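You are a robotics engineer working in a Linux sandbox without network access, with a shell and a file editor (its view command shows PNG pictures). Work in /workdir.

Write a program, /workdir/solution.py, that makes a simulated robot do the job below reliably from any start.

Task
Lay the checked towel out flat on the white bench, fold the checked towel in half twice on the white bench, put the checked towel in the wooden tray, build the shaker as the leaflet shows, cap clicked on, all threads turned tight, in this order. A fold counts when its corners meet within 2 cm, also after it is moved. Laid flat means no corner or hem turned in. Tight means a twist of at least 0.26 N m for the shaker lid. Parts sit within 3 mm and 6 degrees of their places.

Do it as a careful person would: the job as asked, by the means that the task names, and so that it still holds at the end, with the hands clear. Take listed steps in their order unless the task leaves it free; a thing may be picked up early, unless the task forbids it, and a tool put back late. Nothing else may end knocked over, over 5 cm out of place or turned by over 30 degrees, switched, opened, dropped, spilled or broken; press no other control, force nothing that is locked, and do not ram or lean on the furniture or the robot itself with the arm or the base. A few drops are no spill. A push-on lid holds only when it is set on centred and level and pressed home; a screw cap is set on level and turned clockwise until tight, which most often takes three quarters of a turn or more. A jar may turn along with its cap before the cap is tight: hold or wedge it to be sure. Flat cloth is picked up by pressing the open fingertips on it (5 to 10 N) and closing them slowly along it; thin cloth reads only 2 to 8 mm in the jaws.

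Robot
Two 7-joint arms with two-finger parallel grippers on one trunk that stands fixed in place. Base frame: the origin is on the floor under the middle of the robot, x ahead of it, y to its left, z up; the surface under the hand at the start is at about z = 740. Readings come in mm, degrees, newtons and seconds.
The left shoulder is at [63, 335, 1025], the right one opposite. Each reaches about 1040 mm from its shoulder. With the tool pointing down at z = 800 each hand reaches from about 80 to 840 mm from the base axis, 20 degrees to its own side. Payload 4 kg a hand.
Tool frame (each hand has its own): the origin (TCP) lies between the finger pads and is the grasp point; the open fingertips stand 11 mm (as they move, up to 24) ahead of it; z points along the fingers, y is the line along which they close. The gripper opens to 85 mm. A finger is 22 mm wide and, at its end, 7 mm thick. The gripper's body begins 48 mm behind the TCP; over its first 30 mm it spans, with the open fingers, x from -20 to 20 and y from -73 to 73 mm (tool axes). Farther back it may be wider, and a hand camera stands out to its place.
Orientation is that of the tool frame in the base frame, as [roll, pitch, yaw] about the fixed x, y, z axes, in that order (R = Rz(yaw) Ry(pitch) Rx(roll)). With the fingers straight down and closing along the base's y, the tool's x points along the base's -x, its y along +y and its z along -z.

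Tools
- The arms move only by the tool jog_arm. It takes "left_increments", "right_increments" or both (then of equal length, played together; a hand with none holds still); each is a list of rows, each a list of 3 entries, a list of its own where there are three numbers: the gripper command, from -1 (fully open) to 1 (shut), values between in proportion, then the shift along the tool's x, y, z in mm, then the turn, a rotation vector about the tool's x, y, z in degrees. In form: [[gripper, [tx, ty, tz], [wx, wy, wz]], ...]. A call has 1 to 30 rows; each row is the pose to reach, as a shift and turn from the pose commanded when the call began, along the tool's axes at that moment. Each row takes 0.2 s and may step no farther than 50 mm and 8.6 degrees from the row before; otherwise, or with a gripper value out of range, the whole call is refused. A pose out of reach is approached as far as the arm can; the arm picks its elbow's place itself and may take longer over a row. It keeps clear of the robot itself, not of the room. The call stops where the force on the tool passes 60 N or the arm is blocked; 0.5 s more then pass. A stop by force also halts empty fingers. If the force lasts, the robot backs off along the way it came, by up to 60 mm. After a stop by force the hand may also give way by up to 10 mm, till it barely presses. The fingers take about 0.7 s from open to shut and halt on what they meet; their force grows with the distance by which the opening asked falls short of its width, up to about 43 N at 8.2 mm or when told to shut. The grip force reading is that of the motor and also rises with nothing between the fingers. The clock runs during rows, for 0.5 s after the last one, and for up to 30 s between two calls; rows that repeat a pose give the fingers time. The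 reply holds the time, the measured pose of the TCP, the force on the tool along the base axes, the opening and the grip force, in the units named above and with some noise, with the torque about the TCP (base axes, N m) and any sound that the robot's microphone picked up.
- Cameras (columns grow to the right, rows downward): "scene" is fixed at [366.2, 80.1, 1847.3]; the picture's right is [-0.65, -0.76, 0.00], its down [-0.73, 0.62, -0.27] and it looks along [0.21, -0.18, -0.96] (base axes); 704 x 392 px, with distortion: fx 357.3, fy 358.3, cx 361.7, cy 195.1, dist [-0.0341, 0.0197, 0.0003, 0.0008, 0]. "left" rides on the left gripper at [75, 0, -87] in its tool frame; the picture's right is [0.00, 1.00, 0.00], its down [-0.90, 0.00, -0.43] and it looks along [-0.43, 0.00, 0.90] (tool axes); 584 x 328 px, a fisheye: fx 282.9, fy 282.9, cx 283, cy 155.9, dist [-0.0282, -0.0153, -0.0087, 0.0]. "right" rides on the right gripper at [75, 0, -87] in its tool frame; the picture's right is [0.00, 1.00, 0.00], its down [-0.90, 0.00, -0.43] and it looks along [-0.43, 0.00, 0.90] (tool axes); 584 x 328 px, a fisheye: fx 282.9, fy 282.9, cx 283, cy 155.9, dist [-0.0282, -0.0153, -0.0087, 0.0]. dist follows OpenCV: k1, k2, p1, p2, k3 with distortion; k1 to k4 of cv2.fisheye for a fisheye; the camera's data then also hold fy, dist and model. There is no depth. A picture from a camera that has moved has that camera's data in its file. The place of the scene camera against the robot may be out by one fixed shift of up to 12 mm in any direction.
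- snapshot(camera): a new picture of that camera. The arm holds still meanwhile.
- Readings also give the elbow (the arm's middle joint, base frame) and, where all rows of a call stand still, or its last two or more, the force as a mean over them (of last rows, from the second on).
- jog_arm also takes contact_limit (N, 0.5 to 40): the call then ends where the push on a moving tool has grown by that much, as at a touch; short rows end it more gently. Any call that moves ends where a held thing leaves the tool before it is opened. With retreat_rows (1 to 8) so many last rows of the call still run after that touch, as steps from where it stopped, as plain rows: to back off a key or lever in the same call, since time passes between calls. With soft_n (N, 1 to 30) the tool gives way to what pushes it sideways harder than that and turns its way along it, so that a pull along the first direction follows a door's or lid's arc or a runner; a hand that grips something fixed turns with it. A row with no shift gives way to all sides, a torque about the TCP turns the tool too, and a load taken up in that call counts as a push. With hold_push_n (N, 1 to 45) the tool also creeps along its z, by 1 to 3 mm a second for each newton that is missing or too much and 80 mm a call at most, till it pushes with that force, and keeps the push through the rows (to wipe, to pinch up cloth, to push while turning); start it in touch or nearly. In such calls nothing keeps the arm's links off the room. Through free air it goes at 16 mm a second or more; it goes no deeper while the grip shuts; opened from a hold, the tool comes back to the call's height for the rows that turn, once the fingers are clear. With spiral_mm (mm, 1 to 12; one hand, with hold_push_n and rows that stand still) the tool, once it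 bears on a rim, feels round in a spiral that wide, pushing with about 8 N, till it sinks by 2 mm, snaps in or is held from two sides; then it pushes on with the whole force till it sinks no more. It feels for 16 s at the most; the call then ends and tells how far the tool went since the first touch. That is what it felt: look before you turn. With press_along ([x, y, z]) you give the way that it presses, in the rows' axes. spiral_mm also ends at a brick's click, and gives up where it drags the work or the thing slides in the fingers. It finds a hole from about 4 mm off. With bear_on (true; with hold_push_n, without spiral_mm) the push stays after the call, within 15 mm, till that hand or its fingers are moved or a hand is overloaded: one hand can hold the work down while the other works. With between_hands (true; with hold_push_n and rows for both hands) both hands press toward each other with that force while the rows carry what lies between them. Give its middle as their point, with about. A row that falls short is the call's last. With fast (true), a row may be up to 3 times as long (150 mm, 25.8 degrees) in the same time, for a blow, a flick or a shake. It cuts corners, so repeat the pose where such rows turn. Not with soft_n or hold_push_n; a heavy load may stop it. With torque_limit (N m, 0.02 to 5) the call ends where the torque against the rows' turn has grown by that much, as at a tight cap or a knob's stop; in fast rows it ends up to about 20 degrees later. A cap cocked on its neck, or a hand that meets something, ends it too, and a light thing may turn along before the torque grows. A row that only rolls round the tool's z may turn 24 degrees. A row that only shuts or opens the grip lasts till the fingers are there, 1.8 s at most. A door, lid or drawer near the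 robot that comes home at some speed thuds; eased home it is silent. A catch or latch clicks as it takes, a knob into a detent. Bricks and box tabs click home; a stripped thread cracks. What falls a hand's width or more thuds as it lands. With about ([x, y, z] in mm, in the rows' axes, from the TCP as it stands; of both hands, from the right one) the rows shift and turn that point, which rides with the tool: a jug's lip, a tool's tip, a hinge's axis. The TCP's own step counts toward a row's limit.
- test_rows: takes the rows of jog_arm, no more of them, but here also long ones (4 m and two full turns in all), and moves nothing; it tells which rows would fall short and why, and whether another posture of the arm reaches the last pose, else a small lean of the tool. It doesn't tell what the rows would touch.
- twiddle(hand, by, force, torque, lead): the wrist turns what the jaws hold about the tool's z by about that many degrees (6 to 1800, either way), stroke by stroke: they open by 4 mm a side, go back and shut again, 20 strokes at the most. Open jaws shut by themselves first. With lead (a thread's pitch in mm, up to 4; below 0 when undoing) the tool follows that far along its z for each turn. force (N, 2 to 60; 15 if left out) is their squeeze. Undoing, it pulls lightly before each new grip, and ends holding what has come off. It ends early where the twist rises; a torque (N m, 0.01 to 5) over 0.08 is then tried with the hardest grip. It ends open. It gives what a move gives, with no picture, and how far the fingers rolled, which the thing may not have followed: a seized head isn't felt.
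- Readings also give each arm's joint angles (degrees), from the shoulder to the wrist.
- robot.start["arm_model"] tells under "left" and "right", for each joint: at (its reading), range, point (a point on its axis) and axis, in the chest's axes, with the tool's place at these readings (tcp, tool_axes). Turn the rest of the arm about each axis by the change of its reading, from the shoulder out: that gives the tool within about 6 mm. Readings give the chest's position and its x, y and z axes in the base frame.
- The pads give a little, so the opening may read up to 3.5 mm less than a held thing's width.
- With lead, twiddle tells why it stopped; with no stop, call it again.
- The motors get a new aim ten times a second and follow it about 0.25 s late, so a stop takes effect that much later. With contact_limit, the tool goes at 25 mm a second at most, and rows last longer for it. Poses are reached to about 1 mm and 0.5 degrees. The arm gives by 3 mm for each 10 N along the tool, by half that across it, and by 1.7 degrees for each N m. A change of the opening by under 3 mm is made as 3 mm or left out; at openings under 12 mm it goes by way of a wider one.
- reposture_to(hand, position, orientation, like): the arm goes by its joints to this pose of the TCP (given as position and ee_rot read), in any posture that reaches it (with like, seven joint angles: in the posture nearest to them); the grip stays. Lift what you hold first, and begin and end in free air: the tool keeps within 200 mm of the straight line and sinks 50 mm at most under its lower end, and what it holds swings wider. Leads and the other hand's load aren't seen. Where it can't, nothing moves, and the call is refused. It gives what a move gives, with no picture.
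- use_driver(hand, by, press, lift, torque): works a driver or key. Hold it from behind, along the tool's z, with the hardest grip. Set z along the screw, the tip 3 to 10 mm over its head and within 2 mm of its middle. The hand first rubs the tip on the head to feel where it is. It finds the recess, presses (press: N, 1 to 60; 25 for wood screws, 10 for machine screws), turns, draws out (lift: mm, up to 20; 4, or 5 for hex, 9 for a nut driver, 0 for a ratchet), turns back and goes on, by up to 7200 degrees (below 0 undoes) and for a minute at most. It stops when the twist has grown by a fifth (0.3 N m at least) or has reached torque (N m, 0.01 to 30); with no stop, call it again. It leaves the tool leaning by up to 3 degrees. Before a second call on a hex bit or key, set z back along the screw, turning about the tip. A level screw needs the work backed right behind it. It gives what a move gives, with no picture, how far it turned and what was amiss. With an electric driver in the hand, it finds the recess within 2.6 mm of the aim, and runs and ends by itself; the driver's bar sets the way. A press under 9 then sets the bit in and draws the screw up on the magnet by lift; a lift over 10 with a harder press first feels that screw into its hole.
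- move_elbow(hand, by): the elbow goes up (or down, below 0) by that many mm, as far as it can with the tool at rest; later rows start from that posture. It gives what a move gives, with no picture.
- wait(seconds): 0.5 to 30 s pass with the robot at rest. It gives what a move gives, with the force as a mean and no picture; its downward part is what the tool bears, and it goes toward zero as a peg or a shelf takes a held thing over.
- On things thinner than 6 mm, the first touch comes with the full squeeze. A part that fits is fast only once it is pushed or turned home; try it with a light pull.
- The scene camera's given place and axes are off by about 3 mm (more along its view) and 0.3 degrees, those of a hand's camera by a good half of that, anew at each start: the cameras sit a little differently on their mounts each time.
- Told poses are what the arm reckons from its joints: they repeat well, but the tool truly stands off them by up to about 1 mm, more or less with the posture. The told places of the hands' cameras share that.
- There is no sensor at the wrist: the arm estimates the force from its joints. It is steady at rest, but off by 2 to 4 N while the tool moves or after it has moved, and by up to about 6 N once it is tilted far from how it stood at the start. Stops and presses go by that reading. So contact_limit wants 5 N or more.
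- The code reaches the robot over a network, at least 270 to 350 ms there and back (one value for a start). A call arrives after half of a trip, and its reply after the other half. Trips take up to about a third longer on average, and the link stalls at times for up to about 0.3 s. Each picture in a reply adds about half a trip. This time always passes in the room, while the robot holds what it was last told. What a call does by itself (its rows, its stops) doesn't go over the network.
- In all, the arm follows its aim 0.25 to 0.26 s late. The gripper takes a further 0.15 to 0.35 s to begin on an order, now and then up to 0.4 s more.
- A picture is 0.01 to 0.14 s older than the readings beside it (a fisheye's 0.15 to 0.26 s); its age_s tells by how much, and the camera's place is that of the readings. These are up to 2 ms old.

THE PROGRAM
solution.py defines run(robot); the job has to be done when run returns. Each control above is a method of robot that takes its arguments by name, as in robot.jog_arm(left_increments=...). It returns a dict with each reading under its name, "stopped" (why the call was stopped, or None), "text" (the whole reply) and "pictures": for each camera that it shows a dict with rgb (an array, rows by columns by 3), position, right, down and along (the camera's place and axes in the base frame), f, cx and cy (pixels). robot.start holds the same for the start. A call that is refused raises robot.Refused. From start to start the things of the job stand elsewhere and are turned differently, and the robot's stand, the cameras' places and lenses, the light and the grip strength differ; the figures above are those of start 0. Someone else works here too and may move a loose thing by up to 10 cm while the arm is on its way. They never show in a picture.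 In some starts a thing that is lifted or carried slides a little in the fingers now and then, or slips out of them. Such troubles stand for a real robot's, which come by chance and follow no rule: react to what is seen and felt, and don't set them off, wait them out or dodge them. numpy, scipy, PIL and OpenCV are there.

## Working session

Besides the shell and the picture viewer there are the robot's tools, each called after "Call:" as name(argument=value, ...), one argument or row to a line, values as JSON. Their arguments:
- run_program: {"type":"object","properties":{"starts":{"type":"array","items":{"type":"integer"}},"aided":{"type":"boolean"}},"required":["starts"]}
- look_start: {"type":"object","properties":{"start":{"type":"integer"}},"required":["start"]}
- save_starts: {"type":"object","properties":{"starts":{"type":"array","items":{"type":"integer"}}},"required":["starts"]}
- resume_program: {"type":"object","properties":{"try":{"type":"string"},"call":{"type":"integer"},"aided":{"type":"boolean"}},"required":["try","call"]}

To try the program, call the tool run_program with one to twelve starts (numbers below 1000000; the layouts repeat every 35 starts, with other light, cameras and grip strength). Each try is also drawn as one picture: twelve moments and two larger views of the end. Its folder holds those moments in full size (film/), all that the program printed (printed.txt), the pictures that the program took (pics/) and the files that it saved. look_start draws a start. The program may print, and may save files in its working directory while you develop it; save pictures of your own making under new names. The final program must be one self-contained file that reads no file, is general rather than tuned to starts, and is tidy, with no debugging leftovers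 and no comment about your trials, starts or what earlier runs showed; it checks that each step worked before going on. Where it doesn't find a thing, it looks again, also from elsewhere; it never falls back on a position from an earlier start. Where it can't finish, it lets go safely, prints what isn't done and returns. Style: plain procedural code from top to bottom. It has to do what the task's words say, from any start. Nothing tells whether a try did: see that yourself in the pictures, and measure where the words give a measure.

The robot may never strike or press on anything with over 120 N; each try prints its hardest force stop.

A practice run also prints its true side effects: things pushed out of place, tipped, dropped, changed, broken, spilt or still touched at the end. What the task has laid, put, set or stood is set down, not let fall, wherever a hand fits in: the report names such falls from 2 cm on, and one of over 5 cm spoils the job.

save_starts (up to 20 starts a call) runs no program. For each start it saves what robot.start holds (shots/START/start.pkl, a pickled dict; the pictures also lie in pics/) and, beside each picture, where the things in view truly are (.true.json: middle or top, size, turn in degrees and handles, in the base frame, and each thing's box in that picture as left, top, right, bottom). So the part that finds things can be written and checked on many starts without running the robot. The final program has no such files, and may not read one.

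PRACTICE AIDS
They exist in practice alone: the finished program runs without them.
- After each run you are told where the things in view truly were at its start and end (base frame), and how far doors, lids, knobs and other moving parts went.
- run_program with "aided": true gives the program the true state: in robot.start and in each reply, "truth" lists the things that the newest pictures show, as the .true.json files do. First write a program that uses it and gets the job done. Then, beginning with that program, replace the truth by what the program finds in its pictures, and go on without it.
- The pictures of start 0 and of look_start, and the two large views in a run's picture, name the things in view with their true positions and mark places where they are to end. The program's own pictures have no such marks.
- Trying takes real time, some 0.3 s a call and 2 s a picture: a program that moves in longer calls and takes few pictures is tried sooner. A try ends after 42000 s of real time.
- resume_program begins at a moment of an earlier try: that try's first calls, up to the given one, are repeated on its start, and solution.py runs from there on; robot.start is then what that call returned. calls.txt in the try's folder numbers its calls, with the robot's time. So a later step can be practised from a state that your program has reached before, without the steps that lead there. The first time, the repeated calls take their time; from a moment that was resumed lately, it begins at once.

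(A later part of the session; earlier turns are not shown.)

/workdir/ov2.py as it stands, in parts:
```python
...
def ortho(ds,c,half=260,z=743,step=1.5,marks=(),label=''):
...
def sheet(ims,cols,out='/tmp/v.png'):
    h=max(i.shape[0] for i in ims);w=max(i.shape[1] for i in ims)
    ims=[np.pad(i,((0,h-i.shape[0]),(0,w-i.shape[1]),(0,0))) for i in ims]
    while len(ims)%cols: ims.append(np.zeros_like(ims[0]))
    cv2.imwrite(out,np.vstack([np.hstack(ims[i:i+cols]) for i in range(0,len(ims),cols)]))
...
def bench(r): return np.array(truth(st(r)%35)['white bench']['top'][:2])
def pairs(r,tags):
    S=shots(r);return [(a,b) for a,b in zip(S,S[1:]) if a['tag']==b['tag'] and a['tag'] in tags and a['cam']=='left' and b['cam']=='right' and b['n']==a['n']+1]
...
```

Call:
run_program(
  starts=[17,20,10,11,23,27,21,18,3,13,29,16],
  aided=true,
)

```text
start 17: the program ran to its end; ended at 267 s after 121 calls; force stops 0; side effects: none; picture: runs/033_start17/film.png
truly, at the start (base frame, mm): checked towel middle [454.0, -220.0, 743.0], its own corners [[247.0, -57.0, 744.0], [486.0, -229.0, 743.0], [623.0, -398.0, 741.0], [388.0, -203.0, 742.0]], 57% lying open; white bench top [580.0, 110.0, 740.0], turned -90.0 degrees; linen tray top [469.0, 131.0, 746.0], turned -78.0 degrees; shaker bottle middle [495.0, -505.0, 823.0], turned -90.0 degrees; wire mixing ball middle [315.0, -424.0, 768.0], turned -90.0 degrees; strainer middle [596.0, -502.0, 759.0], turned -90.0 degrees; carry ring middle [404.0, -509.0, 752.0], turned -90.0 degrees; shaker lid middle [307.0, -508.0, 767.0], turned -90.0 degrees; spout cap middle [628.0, -424.0, 750.0], turned -145.0 degrees; grey draining board middle [405.0, -467.0, 746.0], turned -90.0 degrees;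 wooden tray middle [469.0, 131.0, 752.0], turned -78.0 degrees
truly, at the end (base frame, mm): checked towel middle [498.0, 140.0, 762.0], its own corners [[366.0, 31.0, 748.0], [579.0, 132.0, 768.0], [602.0, 115.0, 757.0], [377.0, 44.0, 747.0]], 25% lying open; white bench top [580.0, 110.0, 740.0], turned -90.0 degrees; linen tray top [469.0, 131.0, 746.0], turned -78.0 degrees; shaker bottle middle [495.0, -505.0, 823.0], turned -90.0 degrees; wire mixing ball middle [315.0, -424.0, 768.0], turned -90.0 degrees; strainer middle [596.0, -502.0, 759.0], turned -90.0 degrees; carry ring middle [404.0, -509.0, 752.0], turned -90.0 degrees; shaker lid middle [307.0, -508.0, 767.0], turned -90.0 degrees; spout cap middle [628.0, -424.0, 750.0], turned -145.0 degrees; wooden tray middle [469.0, 131.0, 752.0], turned -78.0 degrees; grey draining board middle [405.0, -467.0, 746.0], turned -90.0 degrees; shaker leaflet middle [785.0, -276.0, 873.0], turned -92.0 degrees; pink t-shirt middle [421.0, 383.0, 773.0], its own corners (two of the hem, then the upper outer ends) [[416.0, 385.0, 768.0], [420.0, 357.0, 741.0], [439.0, 432.0, 741.0], [465.0, 284.0, 741.0]], the middle of its top edge [493.0, 373.0, 742.0], 18% lying open

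start 20: the program ran to its end; ended at 197 s after 83 calls; force stops 1, the hardest at 60 N; side effects: none; picture: runs/033_start20/film.png
truly, at the start (base frame, mm): checked towel middle [454.0, -170.0, 743.0], its own corners [[247.0, -7.0, 744.0], [486.0, -179.0, 743.0], [623.0, -348.0, 741.0], [388.0, -153.0, 742.0]], 57% lying open; white bench top [580.0, 160.0, 740.0], turned -90.0 degrees; linen tray top [465.0, 153.0, 746.0], turned -93.0 degrees; shaker bottle middle [637.0, -453.0, 815.0], turned 126.0 degrees; wire mixing ball middle [359.0, -403.0, 767.0], turned -75.0 degrees; strainer middle [398.0, -375.0, 767.0], turned -94.0 degrees; carry ring middle [390.0, -458.0, 752.0], turned -94.0 degrees; shaker lid middle [245.0, -492.0, 763.0], turned 131.0 degrees; spout cap middle [268.0, -394.0, 758.0], turned 14.0 degrees; grey draining board middle [395.0, -416.0, 746.0], turned -94.0 degrees; wooden tray middle [465.0, 153.0, 752.0], turned -93.0 degrees; shaker leaflet middle [762.0, -171.0, 873.0], turned -93.0 degrees
truly, at the end (base frame, mm): checked towel middle [352.0, -129.0, 745.0], its own corners [[299.0, 36.0, 741.0], [281.0, -257.0, 741.0], [213.0, -258.0, 741.0], [308.0, 28.0, 752.0]], 47% lying open; white bench top [580.0, 160.0, 740.0], turned -90.0 degrees; linen tray top [466.0, 165.0, 746.0], turned -94.0 degrees; wire mixing ball middle [359.0, -403.0, 767.0], turned -75.0 degrees; strainer middle [398.0, -375.0, 767.0], turned -94.0 degrees; carry ring middle [390.0, -458.0, 752.0], turned -94.0 degrees; shaker lid middle [245.0, -492.0, 763.0], turned 131.0 degrees; spout cap middle [268.0, -394.0, 758.0], turned 14.0 degrees; wooden tray middle [466.0, 165.0, 752.0], turned -94.0 degrees; shaker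 leaflet middle [762.0, -171.0, 873.0], turned -93.0 degrees; pink t-shirt middle [421.0, 433.0, 773.0], its own corners (two of the hem, then the upper outer ends) [[416.0, 435.0, 768.0], [420.0, 407.0, 741.0], [439.0, 482.0, 741.0], [465.0, 334.0, 741.0]], the middle of its top edge [493.0, 423.0, 742.0], 18% lying open
TROUBLE an arm met something on its way

start 10: the program ran to its end; ended at 302 s after 130 calls; force stops 0; side effects: checked towel is still touched; picture: runs/033_start10/film.png
truly, at the start (base frame, mm): checked towel middle [504.0, -120.0, 743.0], its own corners [[297.0, 43.0, 744.0], [536.0, -129.0, 743.0], [673.0, -298.0, 741.0], [438.0, -103.0, 742.0]], 57% lying open; white bench top [630.0, 210.0, 740.0], turned -90.0 degrees; linen tray top [560.0, 210.0, 746.0], turned -70.0 degrees; shaker bottle middle [569.0, -399.0, 823.0], turned 139.0 degrees; wire mixing ball middle [370.0, -318.0, 768.0], turned -90.0 degrees; strainer middle [460.0, -318.0, 767.0], turned -90.0 degrees; carry ring middle [458.0, -402.0, 752.0], turned -90.0 degrees; shaker lid middle [322.0, -447.0, 763.0], turned -115.0 degrees; spout cap middle [647.0, -356.0, 750.0], turned 178.0 degrees; wooden tray middle [560.0, 210.0, 752.0], turned -70.0 degrees; grey draining board middle [460.0, -360.0, 746.0], turned -90.0 degrees; shaker leaflet middle [829.0, -195.0, 873.0], turned -81.0 degrees
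truly, at the end (base frame, mm): checked towel middle [373.0, -67.0, 748.0], its own corners [[266.0, -113.0, 775.0], [266.0, -112.0, 749.0], [277.0, -107.0, 756.0], [266.0, -118.0, 773.0]], 26% lying open; white bench top [630.0, 210.0, 740.0], turned -90.0 degrees; linen tray top [547.0, 247.0, 746.0], turned -69.0 degrees; shaker bottle middle [569.0, -399.0, 823.0], turned 139.0 degrees; wire mixing ball middle [370.0, -318.0, 768.0], turned -90.0 degrees; strainer middle [460.0, -318.0, 767.0], turned -90.0 degrees; shaker lid middle [322.0, -447.0, 763.0], turned -115.0 degrees; spout cap middle [647.0, -356.0, 750.0], turned 178.0 degrees; grey draining board middle [460.0, -360.0, 746.0], turned -90.0 degrees; wooden tray middle [547.0, 247.0, 752.0], turned -69.0 degrees; shaker leaflet middle [829.0, -195.0, 873.0], turned -81.0 degrees

start 11: the program ran to its end; ended at 301 s after 123 calls; force stops 0; side effects: checked towel is still touched; picture: runs/033_start11/film.png
truly, at the start (base frame, mm): checked towel middle [504.0, -220.0, 743.0], its own corners [[297.0, -57.0, 744.0], [536.0, -229.0, 743.0], [673.0, -398.0, 741.0], [438.0, -203.0, 742.0]], 57% lying open; white bench top [630.0, 110.0, 740.0], turned -90.0 degrees; linen tray top [595.0, 62.0, 746.0], turned -88.0 degrees; shaker bottle middle [550.0, -451.0, 823.0], turned -75.0 degrees; wire mixing ball middle [338.0, -453.0, 767.0], turned 34.0 degrees; strainer middle [460.0, -418.0, 767.0], turned -90.0 degrees; carry ring middle [458.0, -502.0, 752.0], turned -90.0 degrees; shaker lid middle [343.0, -545.0, 764.0], turned 120.0 degrees; spout cap middle [663.0, -490.0, 750.0], turned 34.0 degrees; grey draining board middle [460.0, -460.0, 746.0], turned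 -90.0 degrees; wooden tray middle [595.0, 62.0, 752.0], turned -88.0 degrees
truly, at the end (base frame, mm): checked towel middle [601.0, 91.0, 751.0], its own corners [[504.0, 35.0, 793.0], [505.0, 34.0, 769.0], [506.0, 28.0, 769.0], [497.0, 28.0, 782.0]], 26% lying open; white bench top [630.0, 110.0, 740.0], turned -90.0 degrees; linen tray top [593.0, 105.0, 746.0], turned -89.0 degrees; shaker bottle middle [550.0, -451.0, 823.0], turned -75.0 degrees; wire mixing ball middle [338.0, -453.0, 767.0], turned 34.0 degrees; strainer middle [460.0, -418.0, 767.0], turned -90.0 degrees; carry ring middle [458.0, -502.0, 752.0], turned -90.0 degrees; shaker lid middle [343.0, -545.0, 764.0], turned 120.0 degrees; spout cap middle [663.0, -490.0, 750.0], turned 34.0 degrees; wooden tray middle [593.0, 105.0, 752.0], turned -89.0 degrees; grey draining board middle [460.0, -460.0, 746.0], turned -90.0 degrees; pink t-shirt middle [471.0, 383.0, 773.0], its own corners (two of the hem, then the upper outer ends) [[466.0, 385.0, 768.0], [470.0, 357.0, 741.0], [489.0, 432.0, 741.0], [515.0, 284.0, 741.0]], the middle of its top edge [543.0, 373.0, 742.0], 18% lying open; shaker leaflet middle [830.0, -311.0, 873.0], turned -88.0 degrees

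start 23: the program ran to its end; ended at 235 s after 106 calls; force stops 0; side effects: none; picture: runs/033_start23/film.png
truly, at the start (base frame, mm): checked towel middle [554.0, -220.0, 743.0], its own corners [[347.0, -57.0, 744.0], [586.0, -229.0, 743.0], [723.0, -398.0, 741.0], [488.0, -203.0, 742.0]], 57% lying open; white bench top [680.0, 110.0, 740.0], turned -90.0 degrees; linen tray top [622.0, 133.0, 746.0], turned -85.0 degrees; shaker bottle middle [633.0, -518.0, 823.0], turned -33.0 degrees; wire mixing ball middle [420.0, -418.0, 768.0], turned -90.0 degrees; strainer middle [510.0, -418.0, 767.0], turned -90.0 degrees; carry ring middle [529.0, -534.0, 752.0], turned -139.0 degrees; shaker lid middle [416.0, -530.0, 767.0], turned -168.0 degrees; spout cap middle [348.0, -431.0, 750.0], turned -140.0 degrees; grey draining board middle [510.0, -460.0, 746.0], turned -90.0 degrees; wooden tray middle [622.0, 133.0, 752.0], turned -85.0 degrees
truly, at the end (base frame, mm): checked towel middle [475.0, -167.0, 747.0], its own corners [[337.0, -206.0, 763.0], [336.0, -237.0, 756.0], [410.0, -230.0, 743.0], [529.0, -142.0, 743.0]], 30% lying open; white bench top [680.0, 110.0, 740.0], turned -90.0 degrees; linen tray top [622.0, 133.0, 746.0], turned -85.0 degrees; shaker bottle middle [633.0, -518.0, 823.0], turned -33.0 degrees; wire mixing ball middle [420.0, -418.0, 768.0], turned -90.0 degrees; strainer middle [510.0, -418.0, 767.0], turned -90.0 degrees; carry ring middle [529.0, -534.0, 752.0], turned -139.0 degrees; shaker lid middle [416.0, -530.0, 767.0], turned -168.0 degrees; spout cap middle [348.0, -431.0, 750.0], turned -140.0 degrees; wooden tray middle [622.0, 133.0, 752.0], turned -85.0 degrees; grey draining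 board middle [510.0, -460.0, 746.0], turned -90.0 degrees; pink t-shirt middle [521.0, 383.0, 773.0], its own corners (two of the hem, then the upper outer ends) [[516.0, 385.0, 768.0], [520.0, 357.0, 741.0], [539.0, 432.0, 741.0], [565.0, 284.0, 741.0]], the middle of its top edge [593.0, 373.0, 742.0], 18% lying open
TROUBLE the second fold is not even

start 27: the program ran to its end; ended at 284 s after 124 calls; force stops 0; side effects: none; picture: runs/033_start27/film.png
truly, at the start (base frame, mm): checked towel middle [604.0, -70.0, 743.0], its own corners [[397.0, 93.0, 744.0], [636.0, -79.0, 743.0], [773.0, -248.0, 741.0], [538.0, -53.0, 742.0]], 57% lying open; white bench top [730.0, 260.0, 740.0], turned -90.0 degrees; linen tray top [641.0, 288.0, 746.0], turned -82.0 degrees; shaker bottle middle [646.0, -349.0, 823.0], turned -88.0 degrees; wire mixing ball middle [464.0, -275.0, 768.0], turned -88.0 degrees; strainer middle [554.0, -272.0, 767.0], turned -88.0 degrees; carry ring middle [555.0, -356.0, 752.0], turned -88.0 degrees; shaker lid middle [404.0, -348.0, 764.0], turned 65.0 degrees; spout cap middle [828.0, -358.0, 750.0], turned -16.0 degrees; grey draining board middle [555.0, -314.0, 746.0], turned -88.0 degrees; wooden tray middle [641.0, 288.0, 752.0], turned -82.0 degrees
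truly, at the end (base frame, mm): checked towel middle [644.0, 278.0, 750.0], its own corners [[533.0, 206.0, 752.0], [539.0, 206.0, 747.0], [539.0, 207.0, 749.0], [540.0, 197.0, 752.0]], 27% lying open; white bench top [730.0, 260.0, 740.0], turned -90.0 degrees; linen tray top [641.0, 288.0, 746.0], turned -82.0 degrees; shaker bottle middle [646.0, -349.0, 823.0], turned -88.0 degrees; wire mixing ball middle [464.0, -275.0, 768.0], turned -88.0 degrees; strainer middle [554.0, -272.0, 767.0], turned -88.0 degrees; carry ring middle [555.0, -356.0, 752.0], turned -88.0 degrees; shaker lid middle [404.0, -348.0, 764.0], turned 65.0 degrees; spout cap middle [828.0, -358.0, 750.0], turned -16.0 degrees; wooden tray middle [641.0, 288.0, 752.0], turned -82.0 degrees; grey draining board middle [555.0, -314.0, 746.0], turned -88.0 degrees; pink t-shirt middle [571.0, 533.0, 773.0], its own corners (two of the hem, then the upper outer ends) [[566.0, 535.0, 768.0], [570.0, 507.0, 741.0], [589.0, 582.0, 741.0], [615.0, 434.0, 741.0]], the middle of its top edge [643.0, 523.0, 742.0], 18% lying open; shaker leaflet middle [946.0, -87.0, 873.0], turned -92.0 degrees

start 21: the program ran to its end; ended at 253 s after 111 calls; force stops 0; side effects: none; picture: runs/033_start21/film.png
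truly, at the start (base frame, mm): checked towel middle [554.0, -170.0, 743.0], its own corners [[347.0, -7.0, 744.0], [586.0, -179.0, 743.0], [723.0, -348.0, 741.0], [488.0, -153.0, 742.0]], 57% lying open; white bench top [680.0, 160.0, 740.0], turned -90.0 degrees; linen tray top [576.0, 113.0, 746.0], turned -93.0 degrees; shaker bottle middle [696.0, -445.0, 815.0], turned -160.0 degrees; wire mixing ball middle [454.0, -475.0, 767.0], turned 165.0 degrees; strainer middle [489.0, -384.0, 767.0], turned -89.0 degrees; carry ring middle [381.0, -471.0, 752.0], turned -3.0 degrees; shaker lid middle [591.0, -458.0, 767.0], turned -96.0 degrees; spout cap middle [518.0, -518.0, 754.0], turned -173.0 degrees; grey draining board middle [490.0, -426.0, 746.0], turned -89.0 degrees; wooden tray middle [576.0, 113.0, 752.0], turned -93.0 degrees
truly, at the end (base frame, mm): checked towel middle [480.0, -126.0, 751.0], its own corners [[369.0, -165.0, 745.0], [383.0, -192.0, 743.0], [379.0, -186.0, 743.0], [373.0, -175.0, 744.0]], 24% lying open; white bench top [680.0, 160.0, 740.0], turned -90.0 degrees; linen tray top [578.0, 154.0, 746.0], turned -93.0 degrees; shaker bottle middle [696.0, -445.0, 815.0], turned -160.0 degrees; wire mixing ball middle [454.0, -475.0, 767.0], turned 165.0 degrees; strainer middle [489.0, -384.0, 767.0], turned -89.0 degrees; carry ring middle [381.0, -471.0, 752.0], turned -3.0 degrees; shaker lid middle [591.0, -458.0, 767.0], turned -96.0 degrees; spout cap middle [518.0, -518.0, 754.0], turned -173.0 degrees; wooden tray middle [578.0, 154.0, 752.0], turned -93.0 degrees; grey draining board middle [490.0, -426.0, 746.0], turned -89.0 degrees; pink t-shirt middle [521.0, 433.0, 773.0], its own corners (two of the hem, then the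 upper outer ends) [[516.0, 435.0, 768.0], [520.0, 407.0, 741.0], [539.0, 482.0, 741.0], [565.0, 334.0, 741.0]], the middle of its top edge [593.0, 423.0, 742.0], 18% lying open
TROUBLE the second fold is not even

start 18: the program ran to its end; ended at 271 s after 118 calls; force stops 0; side effects: none; picture: runs/033_start18/film.png
truly, at the start (base frame, mm): checked towel middle [604.0, -70.0, 743.0], its own corners [[397.0, 93.0, 744.0], [636.0, -79.0, 743.0], [773.0, -248.0, 741.0], [538.0, -53.0, 742.0]], 57% lying open; white bench top [730.0, 260.0, 740.0], turned -90.0 degrees; linen tray top [584.0, 286.0, 746.0], turned -75.0 degrees; shaker bottle middle [748.0, -337.0, 815.0], turned -87.0 degrees; wire mixing ball middle [468.0, -169.0, 759.0], turned 126.0 degrees; strainer middle [562.0, -280.0, 767.0], turned -90.0 degrees; carry ring middle [591.0, -378.0, 752.0], turned -31.0 degrees; shaker lid middle [450.0, -410.0, 764.0], turned 130.0 degrees; spout cap middle [647.0, -280.0, 758.0], turned -90.0 degrees; grey draining board middle [562.0, -322.0, 746.0], turned -90.0 degrees; wooden tray middle [584.0, 286.0, 752.0], turned -75.0 degrees
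truly, at the end (base frame, mm): checked towel middle [493.0, -17.0, 748.0], its own corners [[393.0, -67.0, 759.0], [382.0, -67.0, 741.0], [381.0, -64.0, 742.0], [393.0, -68.0, 757.0]], 24% lying open; white bench top [730.0, 260.0, 740.0], turned -90.0 degrees; linen tray top [584.0, 286.0, 746.0], turned -75.0 degrees; shaker bottle middle [748.0, -337.0, 815.0], turned -87.0 degrees; wire mixing ball middle [811.0, -260.0, 759.0], turned 122.0 degrees; strainer middle [561.0, -280.0, 767.0], turned -90.0 degrees; carry ring middle [590.0, -378.0, 752.0], turned -30.0 degrees; shaker lid middle [449.0, -411.0, 764.0], turned 130.0 degrees; spout cap middle [645.0, -280.0, 758.0], turned -90.0 degrees; wooden tray middle [584.0, 286.0, 752.0], turned -75.0 degrees; grey draining board middle [561.0, -322.0, 746.0], turned -90.0 degrees; pink t-shirt middle [571.0, 533.0, 773.0], its own corners (two of the hem, then the upper outer ends) [[566.0, 534.0, 768.0], [570.0, 507.0, 741.0], [589.0, 582.0, 741.0], [615.0, 434.0, 741.0]], the middle of its top edge [643.0, 523.0, 742.0], 18% lying open
TROUBLE the second fold is not even

start 3: the program ran to its end; ended at 393 s after 153 calls; force stops 0; side effects: none; picture: runs/033_start3/film.png
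truly, at the start (base frame, mm): checked towel middle [604.0, -120.0, 743.0], its own corners [[397.0, 43.0, 744.0], [636.0, -129.0, 743.0], [773.0, -298.0, 741.0], [538.0, -103.0, 742.0]], 57% lying open; white bench top [730.0, 210.0, 740.0], turned -90.0 degrees; linen tray top [582.0, 166.0, 746.0], turned -87.0 degrees; shaker bottle middle [689.0, -421.0, 823.0], turned 116.0 degrees; wire mixing ball middle [470.0, -318.0, 768.0], turned -90.0 degrees; strainer middle [560.0, -318.0, 767.0], turned -90.0 degrees; carry ring middle [558.0, -402.0, 752.0], turned -90.0 degrees; shaker lid middle [448.0, -444.0, 765.0], turned 37.0 degrees; spout cap middle [461.0, -243.0, 750.0], turned -18.0 degrees; grey draining board middle [560.0, -360.0, 746.0], turned -90.0 degrees; wooden tray middle [582.0, 166.0, 752.0], turned -87.0 degrees
truly, at the end (base frame, mm): checked towel middle [591.0, 176.0, 780.0], its own corners [[574.0, 284.0, 768.0], [636.0, 170.0, 757.0], [628.0, 184.0, 747.0], [519.0, 246.0, 747.0]], 17% lying open; white bench top [730.0, 210.0, 740.0], turned -90.0 degrees; linen tray top [582.0, 166.0, 746.0], turned -87.0 degrees; shaker bottle middle [580.0, -118.0, 815.0], turned 110.0 degrees; wire mixing ball middle [583.0, -124.0, 764.0], turned -93.0 degrees; strainer middle [580.0, -118.0, 887.0], turned -96.0 degrees; carry ring middle [593.0, -118.0, 868.0], turned -92.0 degrees; shaker lid middle [580.0, -118.0, 893.0], turned 26.0 degrees; spout cap middle [580.0, -118.0, 906.0], turned -18.0 degrees; wooden tray middle [582.0, 166.0, 752.0], turned -87.0 degrees; grey draining board middle [560.0, -360.0, 746.0], turned -90.0 degrees; shaker leaflet middle [938.0, -147.0, 873.0], turned -93.0 degrees; pink t-shirt middle [571.0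, 483.0, 773.0], its own corners (two of the hem, then the upper outer ends) [[566.0, 485.0, 768.0], [570.0, 457.0, 741.0], [589.0, 532.0, 741.0], [615.0, 384.0, 741.0]], the middle of its top edge [643.0, 473.0, 742.0], 18% lying open
TROUBLE skipped

start 13: the program ran to its end; ended at 466 s after 179 calls; force stops 0; side effects: none; picture: runs/033_start13/film.png
truly, at the start (base frame, mm): checked towel middle [504.0, -120.0, 743.0], its own corners [[297.0, 43.0, 744.0], [536.0, -129.0, 743.0], [673.0, -298.0, 741.0], [438.0, -103.0, 742.0]], 57% lying open; white bench top [630.0, 210.0, 740.0], turned -90.0 degrees; linen tray top [523.0, 216.0, 746.0], turned -93.0 degrees; shaker bottle middle [707.0, -437.0, 769.0], turned 82.0 degrees; wire mixing ball middle [370.0, -318.0, 768.0], turned -90.0 degrees; strainer middle [631.0, -365.0, 759.0], turned 91.0 degrees; carry ring middle [458.0, -402.0, 752.0], turned -90.0 degrees; shaker lid middle [362.0, -402.0, 767.0], turned -90.0 degrees; spout cap middle [296.0, -473.0, 750.0], turned -153.0 degrees; wooden tray middle [523.0, 216.0, 752.0], turned -93.0 degrees; grey draining board middle [460.0, -360.0, 746.0], turned -90.0 degrees
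truly, at the end (base frame, mm): checked towel middle [529.0, 225.0, 778.0], its own corners [[498.0, 331.0, 780.0], [500.0, 222.0, 750.0], [512.0, 200.0, 747.0], [451.0, 253.0, 747.0]], 14% lying open; white bench top [630.0, 210.0, 740.0], turned -90.0 degrees; linen tray top [523.0, 216.0, 746.0], turned -93.0 degrees; shaker bottle middle [533.0, -102.0, 815.0], turned 131.0 degrees; wire mixing ball middle [529.0, -101.0, 764.0], turned -90.0 degrees; strainer middle [534.0, -103.0, 887.0], turned 6.0 degrees; carry ring middle [547.0, -103.0, 868.0], turned -94.0 degrees; shaker lid middle [533.0, -102.0, 893.0], turned -94.0 degrees; spout cap middle [533.0, -102.0, 906.0], turned -150.0 degrees; wooden tray middle [523.0, 216.0, 752.0], turned -93.0 degrees; grey draining board middle [460.0, -360.0, 746.0], turned -90.0 degrees; shaker leaflet middle [838.0, -209.0, 873.0], turned -94.0 degrees; pink t-shirt middle [471.0, 483.0, 773.0], its own corners (two of the hem, then the upper outer ends) [[466.0, 485.0, 768.0], [470.0, 457.0, 741.0], [489.0, 532.0, 741.0], [515.0, 384.0, 741.0]], the middle of its top edge [543.0, 473.0, 742.0], 18% lying open
TROUBLE skipped

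start 29: the program ran to its end; ended at 441 s after 180 calls; force stops 0; side effects: none; picture: runs/033_start29/film.png
truly, at the start (base frame, mm): checked towel middle [604.0, -70.0, 743.0], its own corners [[397.0, 93.0, 744.0], [636.0, -79.0, 743.0], [773.0, -248.0, 741.0], [538.0, -53.0, 742.0]], 57% lying open; white bench top [730.0, 260.0, 740.0], turned -90.0 degrees; linen tray top [630.0, 257.0, 746.0], turned -111.0 degrees; shaker bottle middle [789.0, -308.0, 798.0], turned 90.0 degrees; wire mixing ball middle [428.0, -280.0, 767.0], turned 150.0 degrees; strainer middle [560.0, -268.0, 767.0], turned -90.0 degrees; carry ring middle [558.0, -352.0, 752.0], turned -90.0 degrees; shaker lid middle [465.0, -398.0, 766.0], turned 96.0 degrees; spout cap middle [811.0, -362.0, 750.0], turned -10.0 degrees; grey draining board middle [560.0, -310.0, 746.0], turned -90.0 degrees
truly, at the end (base frame, mm): checked towel middle [630.0, 280.0, 780.0], its own corners [[533.0, 369.0, 747.0], [695.0, 270.0, 752.0], [626.0, 234.0, 747.0], [634.0, 334.0, 747.0]], 16% lying open; white bench top [730.0, 260.0, 740.0], turned -90.0 degrees; linen tray top [630.0, 257.0, 746.0], turned -111.0 degrees; shaker bottle middle [581.0, -69.0, 815.0], turned 96.0 degrees; wire mixing ball middle [578.0, -74.0, 764.0], turned 172.0 degrees; strainer middle [581.0, -70.0, 887.0], turned -99.0 degrees; carry ring middle [595.0, -69.0, 868.0], turned -90.0 degrees; shaker lid middle [581.0, -69.0, 893.0], turned 93.0 degrees; spout cap middle [581.0, -69.0, 906.0], turned -6.0 degrees; wooden tray middle [630.0, 257.0, 752.0], turned -111.0 degrees; grey draining board middle [555.0, -310.0, 746.0], turned -90.0 degrees; shaker leaflet middle [951.0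, -108.0, 873.0], turned -94.0 degrees; pink t-shirt middle [571.0, 533.0, 773.0], its own corners (two of the hem, then the upper outer ends) [[566.0, 535.0, 768.0], [570.0, 507.0, 741.0], [589.0, 582.0, 741.0], [615.0, 434.0, 741.0]], the middle of its top edge [643.0, 523.0, 742.0], 18% lying open
TROUBLE skipped

start 16: the program ran to its end; ended at 379 s after 142 calls; force stops 0; side effects: none; picture: runs/033_start16/film.png
truly, at the start (base frame, mm): checked towel middle [554.0, -170.0, 743.0], its own corners [[347.0, -7.0, 744.0], [586.0, -179.0, 743.0], [723.0, -348.0, 741.0], [488.0, -153.0, 742.0]], 57% lying open; white bench top [680.0, 160.0, 740.0], turned -90.0 degrees; linen tray top [559.0, 119.0, 746.0], turned -88.0 degrees; shaker bottle middle [635.0, -469.0, 823.0], turned -106.0 degrees; wire mixing ball middle [419.0, -368.0, 768.0], turned -89.0 degrees; strainer middle [509.0, -367.0, 767.0], turned -89.0 degrees; carry ring middle [509.0, -451.0, 752.0], turned -89.0 degrees; shaker lid middle [367.0, -493.0, 763.0], turned -11.0 degrees; spout cap middle [657.0, -406.0, 754.0], turned 91.0 degrees; grey draining board middle [510.0, -409.0, 746.0], turned -89.0 degrees; wooden tray middle [559.0, 119.0, 752.0], turned -88.0 degrees
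truly, at the end (base frame, mm): checked towel middle [540.0, 124.0, 776.0], its own corners [[580.0, 205.0, 748.0], [524.0, 123.0, 752.0], [533.0, 140.0, 747.0], [549.0, 210.0, 748.0]], 17% lying open; white bench top [680.0, 160.0, 740.0], turned -90.0 degrees; linen tray top [559.0, 119.0, 746.0], turned -88.0 degrees; shaker bottle middle [581.0, -164.0, 815.0], turned -103.0 degrees; wire mixing ball middle [584.0, -162.0, 764.0], turned -86.0 degrees; strainer middle [581.0, -164.0, 887.0], turned -87.0 degrees; carry ring middle [594.0, -163.0, 868.0], turned -88.0 degrees; shaker lid middle [581.0, -164.0, 893.0], turned -17.0 degrees; spout cap middle [581.0, -164.0, 906.0], turned 91.0 degrees; wooden tray middle [559.0, 119.0, 752.0], turned -88.0 degrees; grey draining board middle [510.0, -408.0, 746.0], turned -90.0 degrees; shaker leaflet middle [863.0, -285.0, 873.0], turned -91.0 degrees; pink t-shirt middle [521.0, 433.0, 773.0], its own corners (two of the hem, then the upper outer ends) [[516.0, 434.0, 768.0], [520.0, 407.0, 741.0], [539.0, 482.0, 741.0], [565.0, 334.0, 741.0]], the middle of its top edge [593.0, 423.0, 742.0], 18% lying open
TROUBLE skipped
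```

```bash
cd /workdir; ls -ldt --time-style=full-iso runs/033_* | cut -c36-56,70-; python3 sm3.py runs/033_start{10,11,17,18,20,21,23,27} | cut -c1-230 | sed 's/\[ variant[^]]*\]//; s/\[ rod end moved/[rod/g; s/\[ corners[^c]*\] \]//' | awk '!seen[$0]++'; grep -h ">> scoop\|>> overhang" runs/033_start{10,11,17,18,20,21,23,27}/log.txt | tr -d '\n' | sed 's/  *>>//g'
```

```text
01-01 08:58:21.634750s/033_start13
01-01 08:58:18.662750s/033_start29
01-01 08:56:29.282745s/033_start3
01-01 08:56:19.042745s/033_start16
01-01 08:54:21.550740s/033_start10
01-01 08:51:48.302733s/033_start11
01-01 08:51:25.494732s/033_start27
01-01 08:44:23.498714s/033_start17
01-01 08:41:21.334707s/033_start18
01-01 08:39:41.374703s/033_start23
01-01 08:37:48.414698s/033_start21
01-01 08:33:19.762686s/033_start20

== 033_start10  flat 0.92 308 314 393 420; f1 AD 0,6 BC 0,7 [ overhang 2 ]
   c shut AD -1,0,-4 z 774 AB 7,291 BC 2,3 [rod [5 6] ] [ scoop 1 ] [rod [-2 -1] ] [ scoop 2 ] [ base [324 -89 ] [ 520 -113] ] 
   f2 pull A-C 5,64,67 D-C 5,62,68 B-C 3,-1 C [ 296 -115] max 94 [ outer [([ 0, -2]), ([ 1, -2, -2])] ] 
   f2 pull A-C 5,30,47 D-C 5,29,48 B-C 3,-1 C [ 296 -115] max 57 [ outer [([-1, -1]), ([-3, -2])] ] 
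   f2 laid A-C 6,4,35 D-C 5,3,35 B-C 3,-1 C [ 296 -114] max 37
   f2 open A-C -4,-5,8 D-C -5,-11,2 B-C 3,-1 C [ 296 -114] max 13
   packet A-C -4,-5,8 D-C -5,-11,2 B-C 3,-1 C [ 296 -114] max 13
   t pushed A-C -5,-5,7 D-C -5,-11,2 B-C 2,-1 C [ 266 -110] max 12
== 033_start11  flat 1.0 311 312 448 451; f1 AD -2,7 BC -2,0 [ overhang 2 ]
   c shut AD -4,0,-2 z 763 AB -7,299 BC -2,0 [rod [-2 -1] ] [ scoop 2 ] [ base [ 339 -200] [ 540  -217] ] 
   f2 pull A-C -2,75,59 D-C 1,75,58 B-C -2,1 C [ 317 -231] max 95 [ outer [([-1, -2]), ([-2, -4, -2])] ] 
   f2 pull A-C -3,40,37 D-C 1,39,36 B-C -2,1 C [ 317 -230] max 54 [ outer [([ 1, -1]), ([-3, -1])] ] 
   f2 laid A-C -5,12,26 D-C -2,11,26 B-C -2,1 C [ 318 -222] max 29
   f2 open A-C -11,6,10 D-C -6,0,6 B-C -2,2 C [ 312 -219] max 16
   packet A-C -11,6,10 D-C -6,0,6 B-C -2,2 C [ 312 -219] max 16
   t pushed A-C -11,5,7 D-C -7,0,2 B-C -2,1 C [ 276 -226] max 13
   t pushed A-C -12,5,7 D-C -8,0,1 B-C -2,1 C [ 267 -227] max 14 [ overhang 4 ]
   t pinched A-C -3,8,24 D-C -8,0,14 B-C -1,6 C [ 276 -228] max 25
== 033_start17  flat 1.0 312 315 456 456; f1 AD 1,7 BC -2,6 [ overhang 2 ]
   c shut AD 2,1,0 z 776 AB 10,290 BC 1,4 [rod [9 5] ] [ scoop 2 ] [ base [ 277 -188] [ 480 -206] ] 
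   f2 pull A-C 4,65,68 D-C 2,65,66 B-C 1,2 C [ 254 -217] max 94 [ outer [([ 0, -2]), ([ 1, -2, -2])] ] 
   f2 pull A-C 4,31,47 D-C 2,32,45 B-C 1,2 C [ 254 -217] max 57 [ outer [([ 2, -1]), ([-1, -0])] ] 
   f2 laid A-C 0,22,35 D-C -2,22,33 B-C 0,2 C [ 258 -229] max 42
   f2 open A-C -16,13,5 D-C -11,12,-1 B-C 0,2 C [ 256 -230] max 21
   packet A-C -16,13,5 D-C -11,12,-1 B-C 0,2 C [ 256 -230] max 21
   t pushed A-C -16,11,4 D-C -11,11,0 B-C 0,2 C [ 220 -229] max 19 [ overhang 3 ]
   t pinched A-C 15,7,32 D-C 6,11,20 B-C 0,2 C [ 217 -230] max 37
   t laid A-C -203,-71,26 D-C -211,-69,15 B-C -23,17 C [601 114] max 222
   end A-C -236,-84,-9 D-C -225,-71,-10 B-C -23,17 C [602 115] max 250
== 033_start18  flat 1.0 297 314 455 444; f1 AD 0,8 BC 1,9 [ overhang 2 ]
   c shut AD 1,0,-2 z 776 AB 12,291 BC 3,3 [rod [5 0] ] [ scoop 2 ] [ base [415 -29] [606 -72] ] 
   f2 pull A-C 22,77,71 D-C 20,77,69 B-C 1,-3 C [382 -67] max 109 [ outer [([-10,  -7]), ([3, 5])] ] 
   f2 pull A-C 20,38,49 D-C 19,38,47 B-C 1,-3 C [382 -67] max 67 [ outer [([-1, -1]), ([3, 5])] ] 
   f2 laid A-C 20,10,37 D-C 18,10,35 B-C 1,-2 C [382 -65] max 44
   f2 open A-C 12,-3,17 D-C 12,-4,15 B-C 1,-3 C [381 -64] max 21
   packet A-C 12,-3,17 D-C 12,-4,15 B-C 1,-3 C [381 -64] max 21
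    !! !! TROUBLE the second fold is not even ['dev_run', 'fold_along', 'look_at_packet']
== 033_start20  flat 0.97 311 313 433 446; f1 AD -1,6 BC 73,22 [ overhang 2 ]
   c shut AD 2,1,0 z 772 AB -68,273 BC 73,20 [rod [3 5] ] [ scoop 1 ] [rod [-2 -2] ] [ scoop 1 ] [rod [-3  4] ]
    !!  something on its way ['dev_run', 'fold_along', 'take_left_side', 'scoop', 'play', 'call']
    !!  arm can: row 5 (row 5: the arm would meet the other arm; short by 5.0 mm and 0.0 degrees)
== 033_start21  flat 1.0 312 315 457 453; f1 AD -2,6 BC 1,5 [ overhang 2 ]
   c shut AD -5,-4,-9 z 765 AB -6,291 BC 4,0 [rod [1 3] ] [ scoop 4 ] [ base [ 395 -151] [ 602 -158] ] 
   f2 pull A-C -3,63,56 D-C 2,59,62 B-C 4,-7 C [ 374 -171] max 91 [ outer [([5, 1]), ([-2, -6, -7])] ] 
   f2 pull A-C -3,38,33 D-C 3,33,39 B-C 4,-7 C [ 375 -173] max 56 [ outer [([ 2, -1]), ([-0, -2, -0])] ] 
   f2 laid A-C -8,30,25 D-C -3,25,31 B-C 5,-6 C [ 380 -188] max 45
   f2 open A-C -10,21,2 D-C -6,11,1 B-C 4,-6 C [ 379 -186] max 30
   packet A-C -10,21,2 D-C -6,11,1 B-C 4,-6 C [ 379 -186] max 30
== 033_start23  flat 0.95 278 315 414 440; f1 AD -37,3 BC -49,10 [ overhang 1 ]
   c shut AD -20,-7,-24 z 728 AB 24,296 BC -48,10 [rod [-1  1] ] [ scoop 2 ] [ base [ 373 -205] [ 592 -213] ] 
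   f2 pull A-C -59,86,45 D-C 119,88,0 B-C -74,-7 C [ 410 -230] max 215 [ outer [([-1, -2]), ([6, 5, 3])] ] 
   f2 pull A-C -60,54,26 D-C 119,88,0 B-C -74,-7 C [ 410 -230] max 215 [ outer [([ 0, -1]), ([-2])] ] 
   f2 laid A-C -64,27,11 D-C 118,89,0 B-C -76,-9 C [ 410 -230] max 217
   f2 open A-C -73,24,20 D-C 119,88,0 B-C -74,-7 C [ 410 -230] max 215
   packet A-C -73,24,20 D-C 119,88,0 B-C -74,-7 C [ 410 -230] max 215
== 033_start27  flat 1.0 306 316 455 453; f1 AD -1,7 BC 1,9 [ overhang 2 ]
   c shut AD -1,1,-1 z 778 AB 10,291 BC 2,4 [rod [6 1] ] [ scoop 2 ] [ base [428 -33] [628 -60] ] 
   f2 pull A-C 15,71,72 D-C 15,71,69 B-C 2,4 C [403 -66] max 102 [ outer [([-1, -1]), ([-3, -4, -3])] ] 
   f2 pull A-C 14,36,51 D-C 14,36,49 B-C 2,4 C [403 -66] max 63 [ outer [([ 1, -1]), ([-4, -3])] ] 
   f2 laid A-C 15,8,39 D-C 16,8,37 B-C 2,4 C [403 -62] max 43
   f2 open A-C -1,-4,6 D-C 3,-9,5 B-C 2,3 C [402 -62] max 13
   packet A-C -1,-4,6 D-C 3,-9,5 B-C 2,3 C [402 -62] max 13
   t pushed A-C -1,-4,4 D-C 4,-9,5 B-C 2,3 C [372 -67] max 14
   t pushed A-C -2,-3,6 D-C 3,-9,6 B-C 2,3 C [359 -69] max 13 [ overhang 5 ]
   t pinched A-C -2,-3,8 D-C 1,-9,3 B-C 3,3 C [368 -67] max 14
   t laid A-C 0,-2,8 D-C 2,-9,2 B-C 1,3 C [554 210] max 13
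   end A-C -6,-1,3 D-C 1,-10,3 B-C 0,-1 C [539 207] max 11
 overhang 2.3 scoop 1.7 scoop 2.0 overhang 2.5 scoop 2.5 overhang 4.5 overhang 2.7 scoop 2.4 overhang 3.6 overhang 2.5 scoop 2.2 overhang 2.4 scoop 1.5 scoop 1.5 overhang 2.4 scoop 4.5 overhang 1.9 scoop 2.9 overhang 2.6 scoop 2.9 overhang 5.1
```

```bash
cd /workdir; cat > /tmp/b7.py <<'E'
import sys;sys.path.insert(0,'/workdir')
from ov2 import *
n=int(sys.argv[1]);ims=[]
for s in map(int,sys.argv[2].split(',')):
    r=f'/workdir/runs/{n:03d}_start{s}';b=bench(r)
    for a,c in pairs(r,sys.argv[3].split(',')):
        ims.append(ortho([a,c],b+[-130,-310],270,743,1.3,label=f"{s} {a['tag']}"))
sheet(ims,int(sys.argv[4]))
E
python3 /tmp/b7.py 33 20,23,10 start,l1,flat,f1 4; grep -h ">> rows" runs/033_start{20,23,10}/log.txt
```

```text
    >> rows [8 8 8 8 4 1 0 0 0 0 0] [34 34 34 32 34 36 34 34]
    >> rows [8 8 8 8 8 8 8 8 8 8 0] [30 34 36 34 34 34 30 30]
    >> rows [7 8 8 8 8 8 0 0]
    >> rows [7 8 8 8 3 1 0 0 0 0 0] [34 32 26  8  8 16 14 14]
    >> rows [8 8 8 8 8 8 8 8 8 8 0] [20 14  8  8 32 42 44 42]
    >> rows [8 8 8 8 8 2 0 0]
    >> rows [8 8 8 8 5 2 0 0 0 0 0] [34 34 34 32 34 36 36 32]
    >> rows [8 8 8 8 8 8 8 8 8 8 0] [30 32 34 32 32  8 14 14]
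    >> rows [8 8 8 8 8 8 0 0]
```

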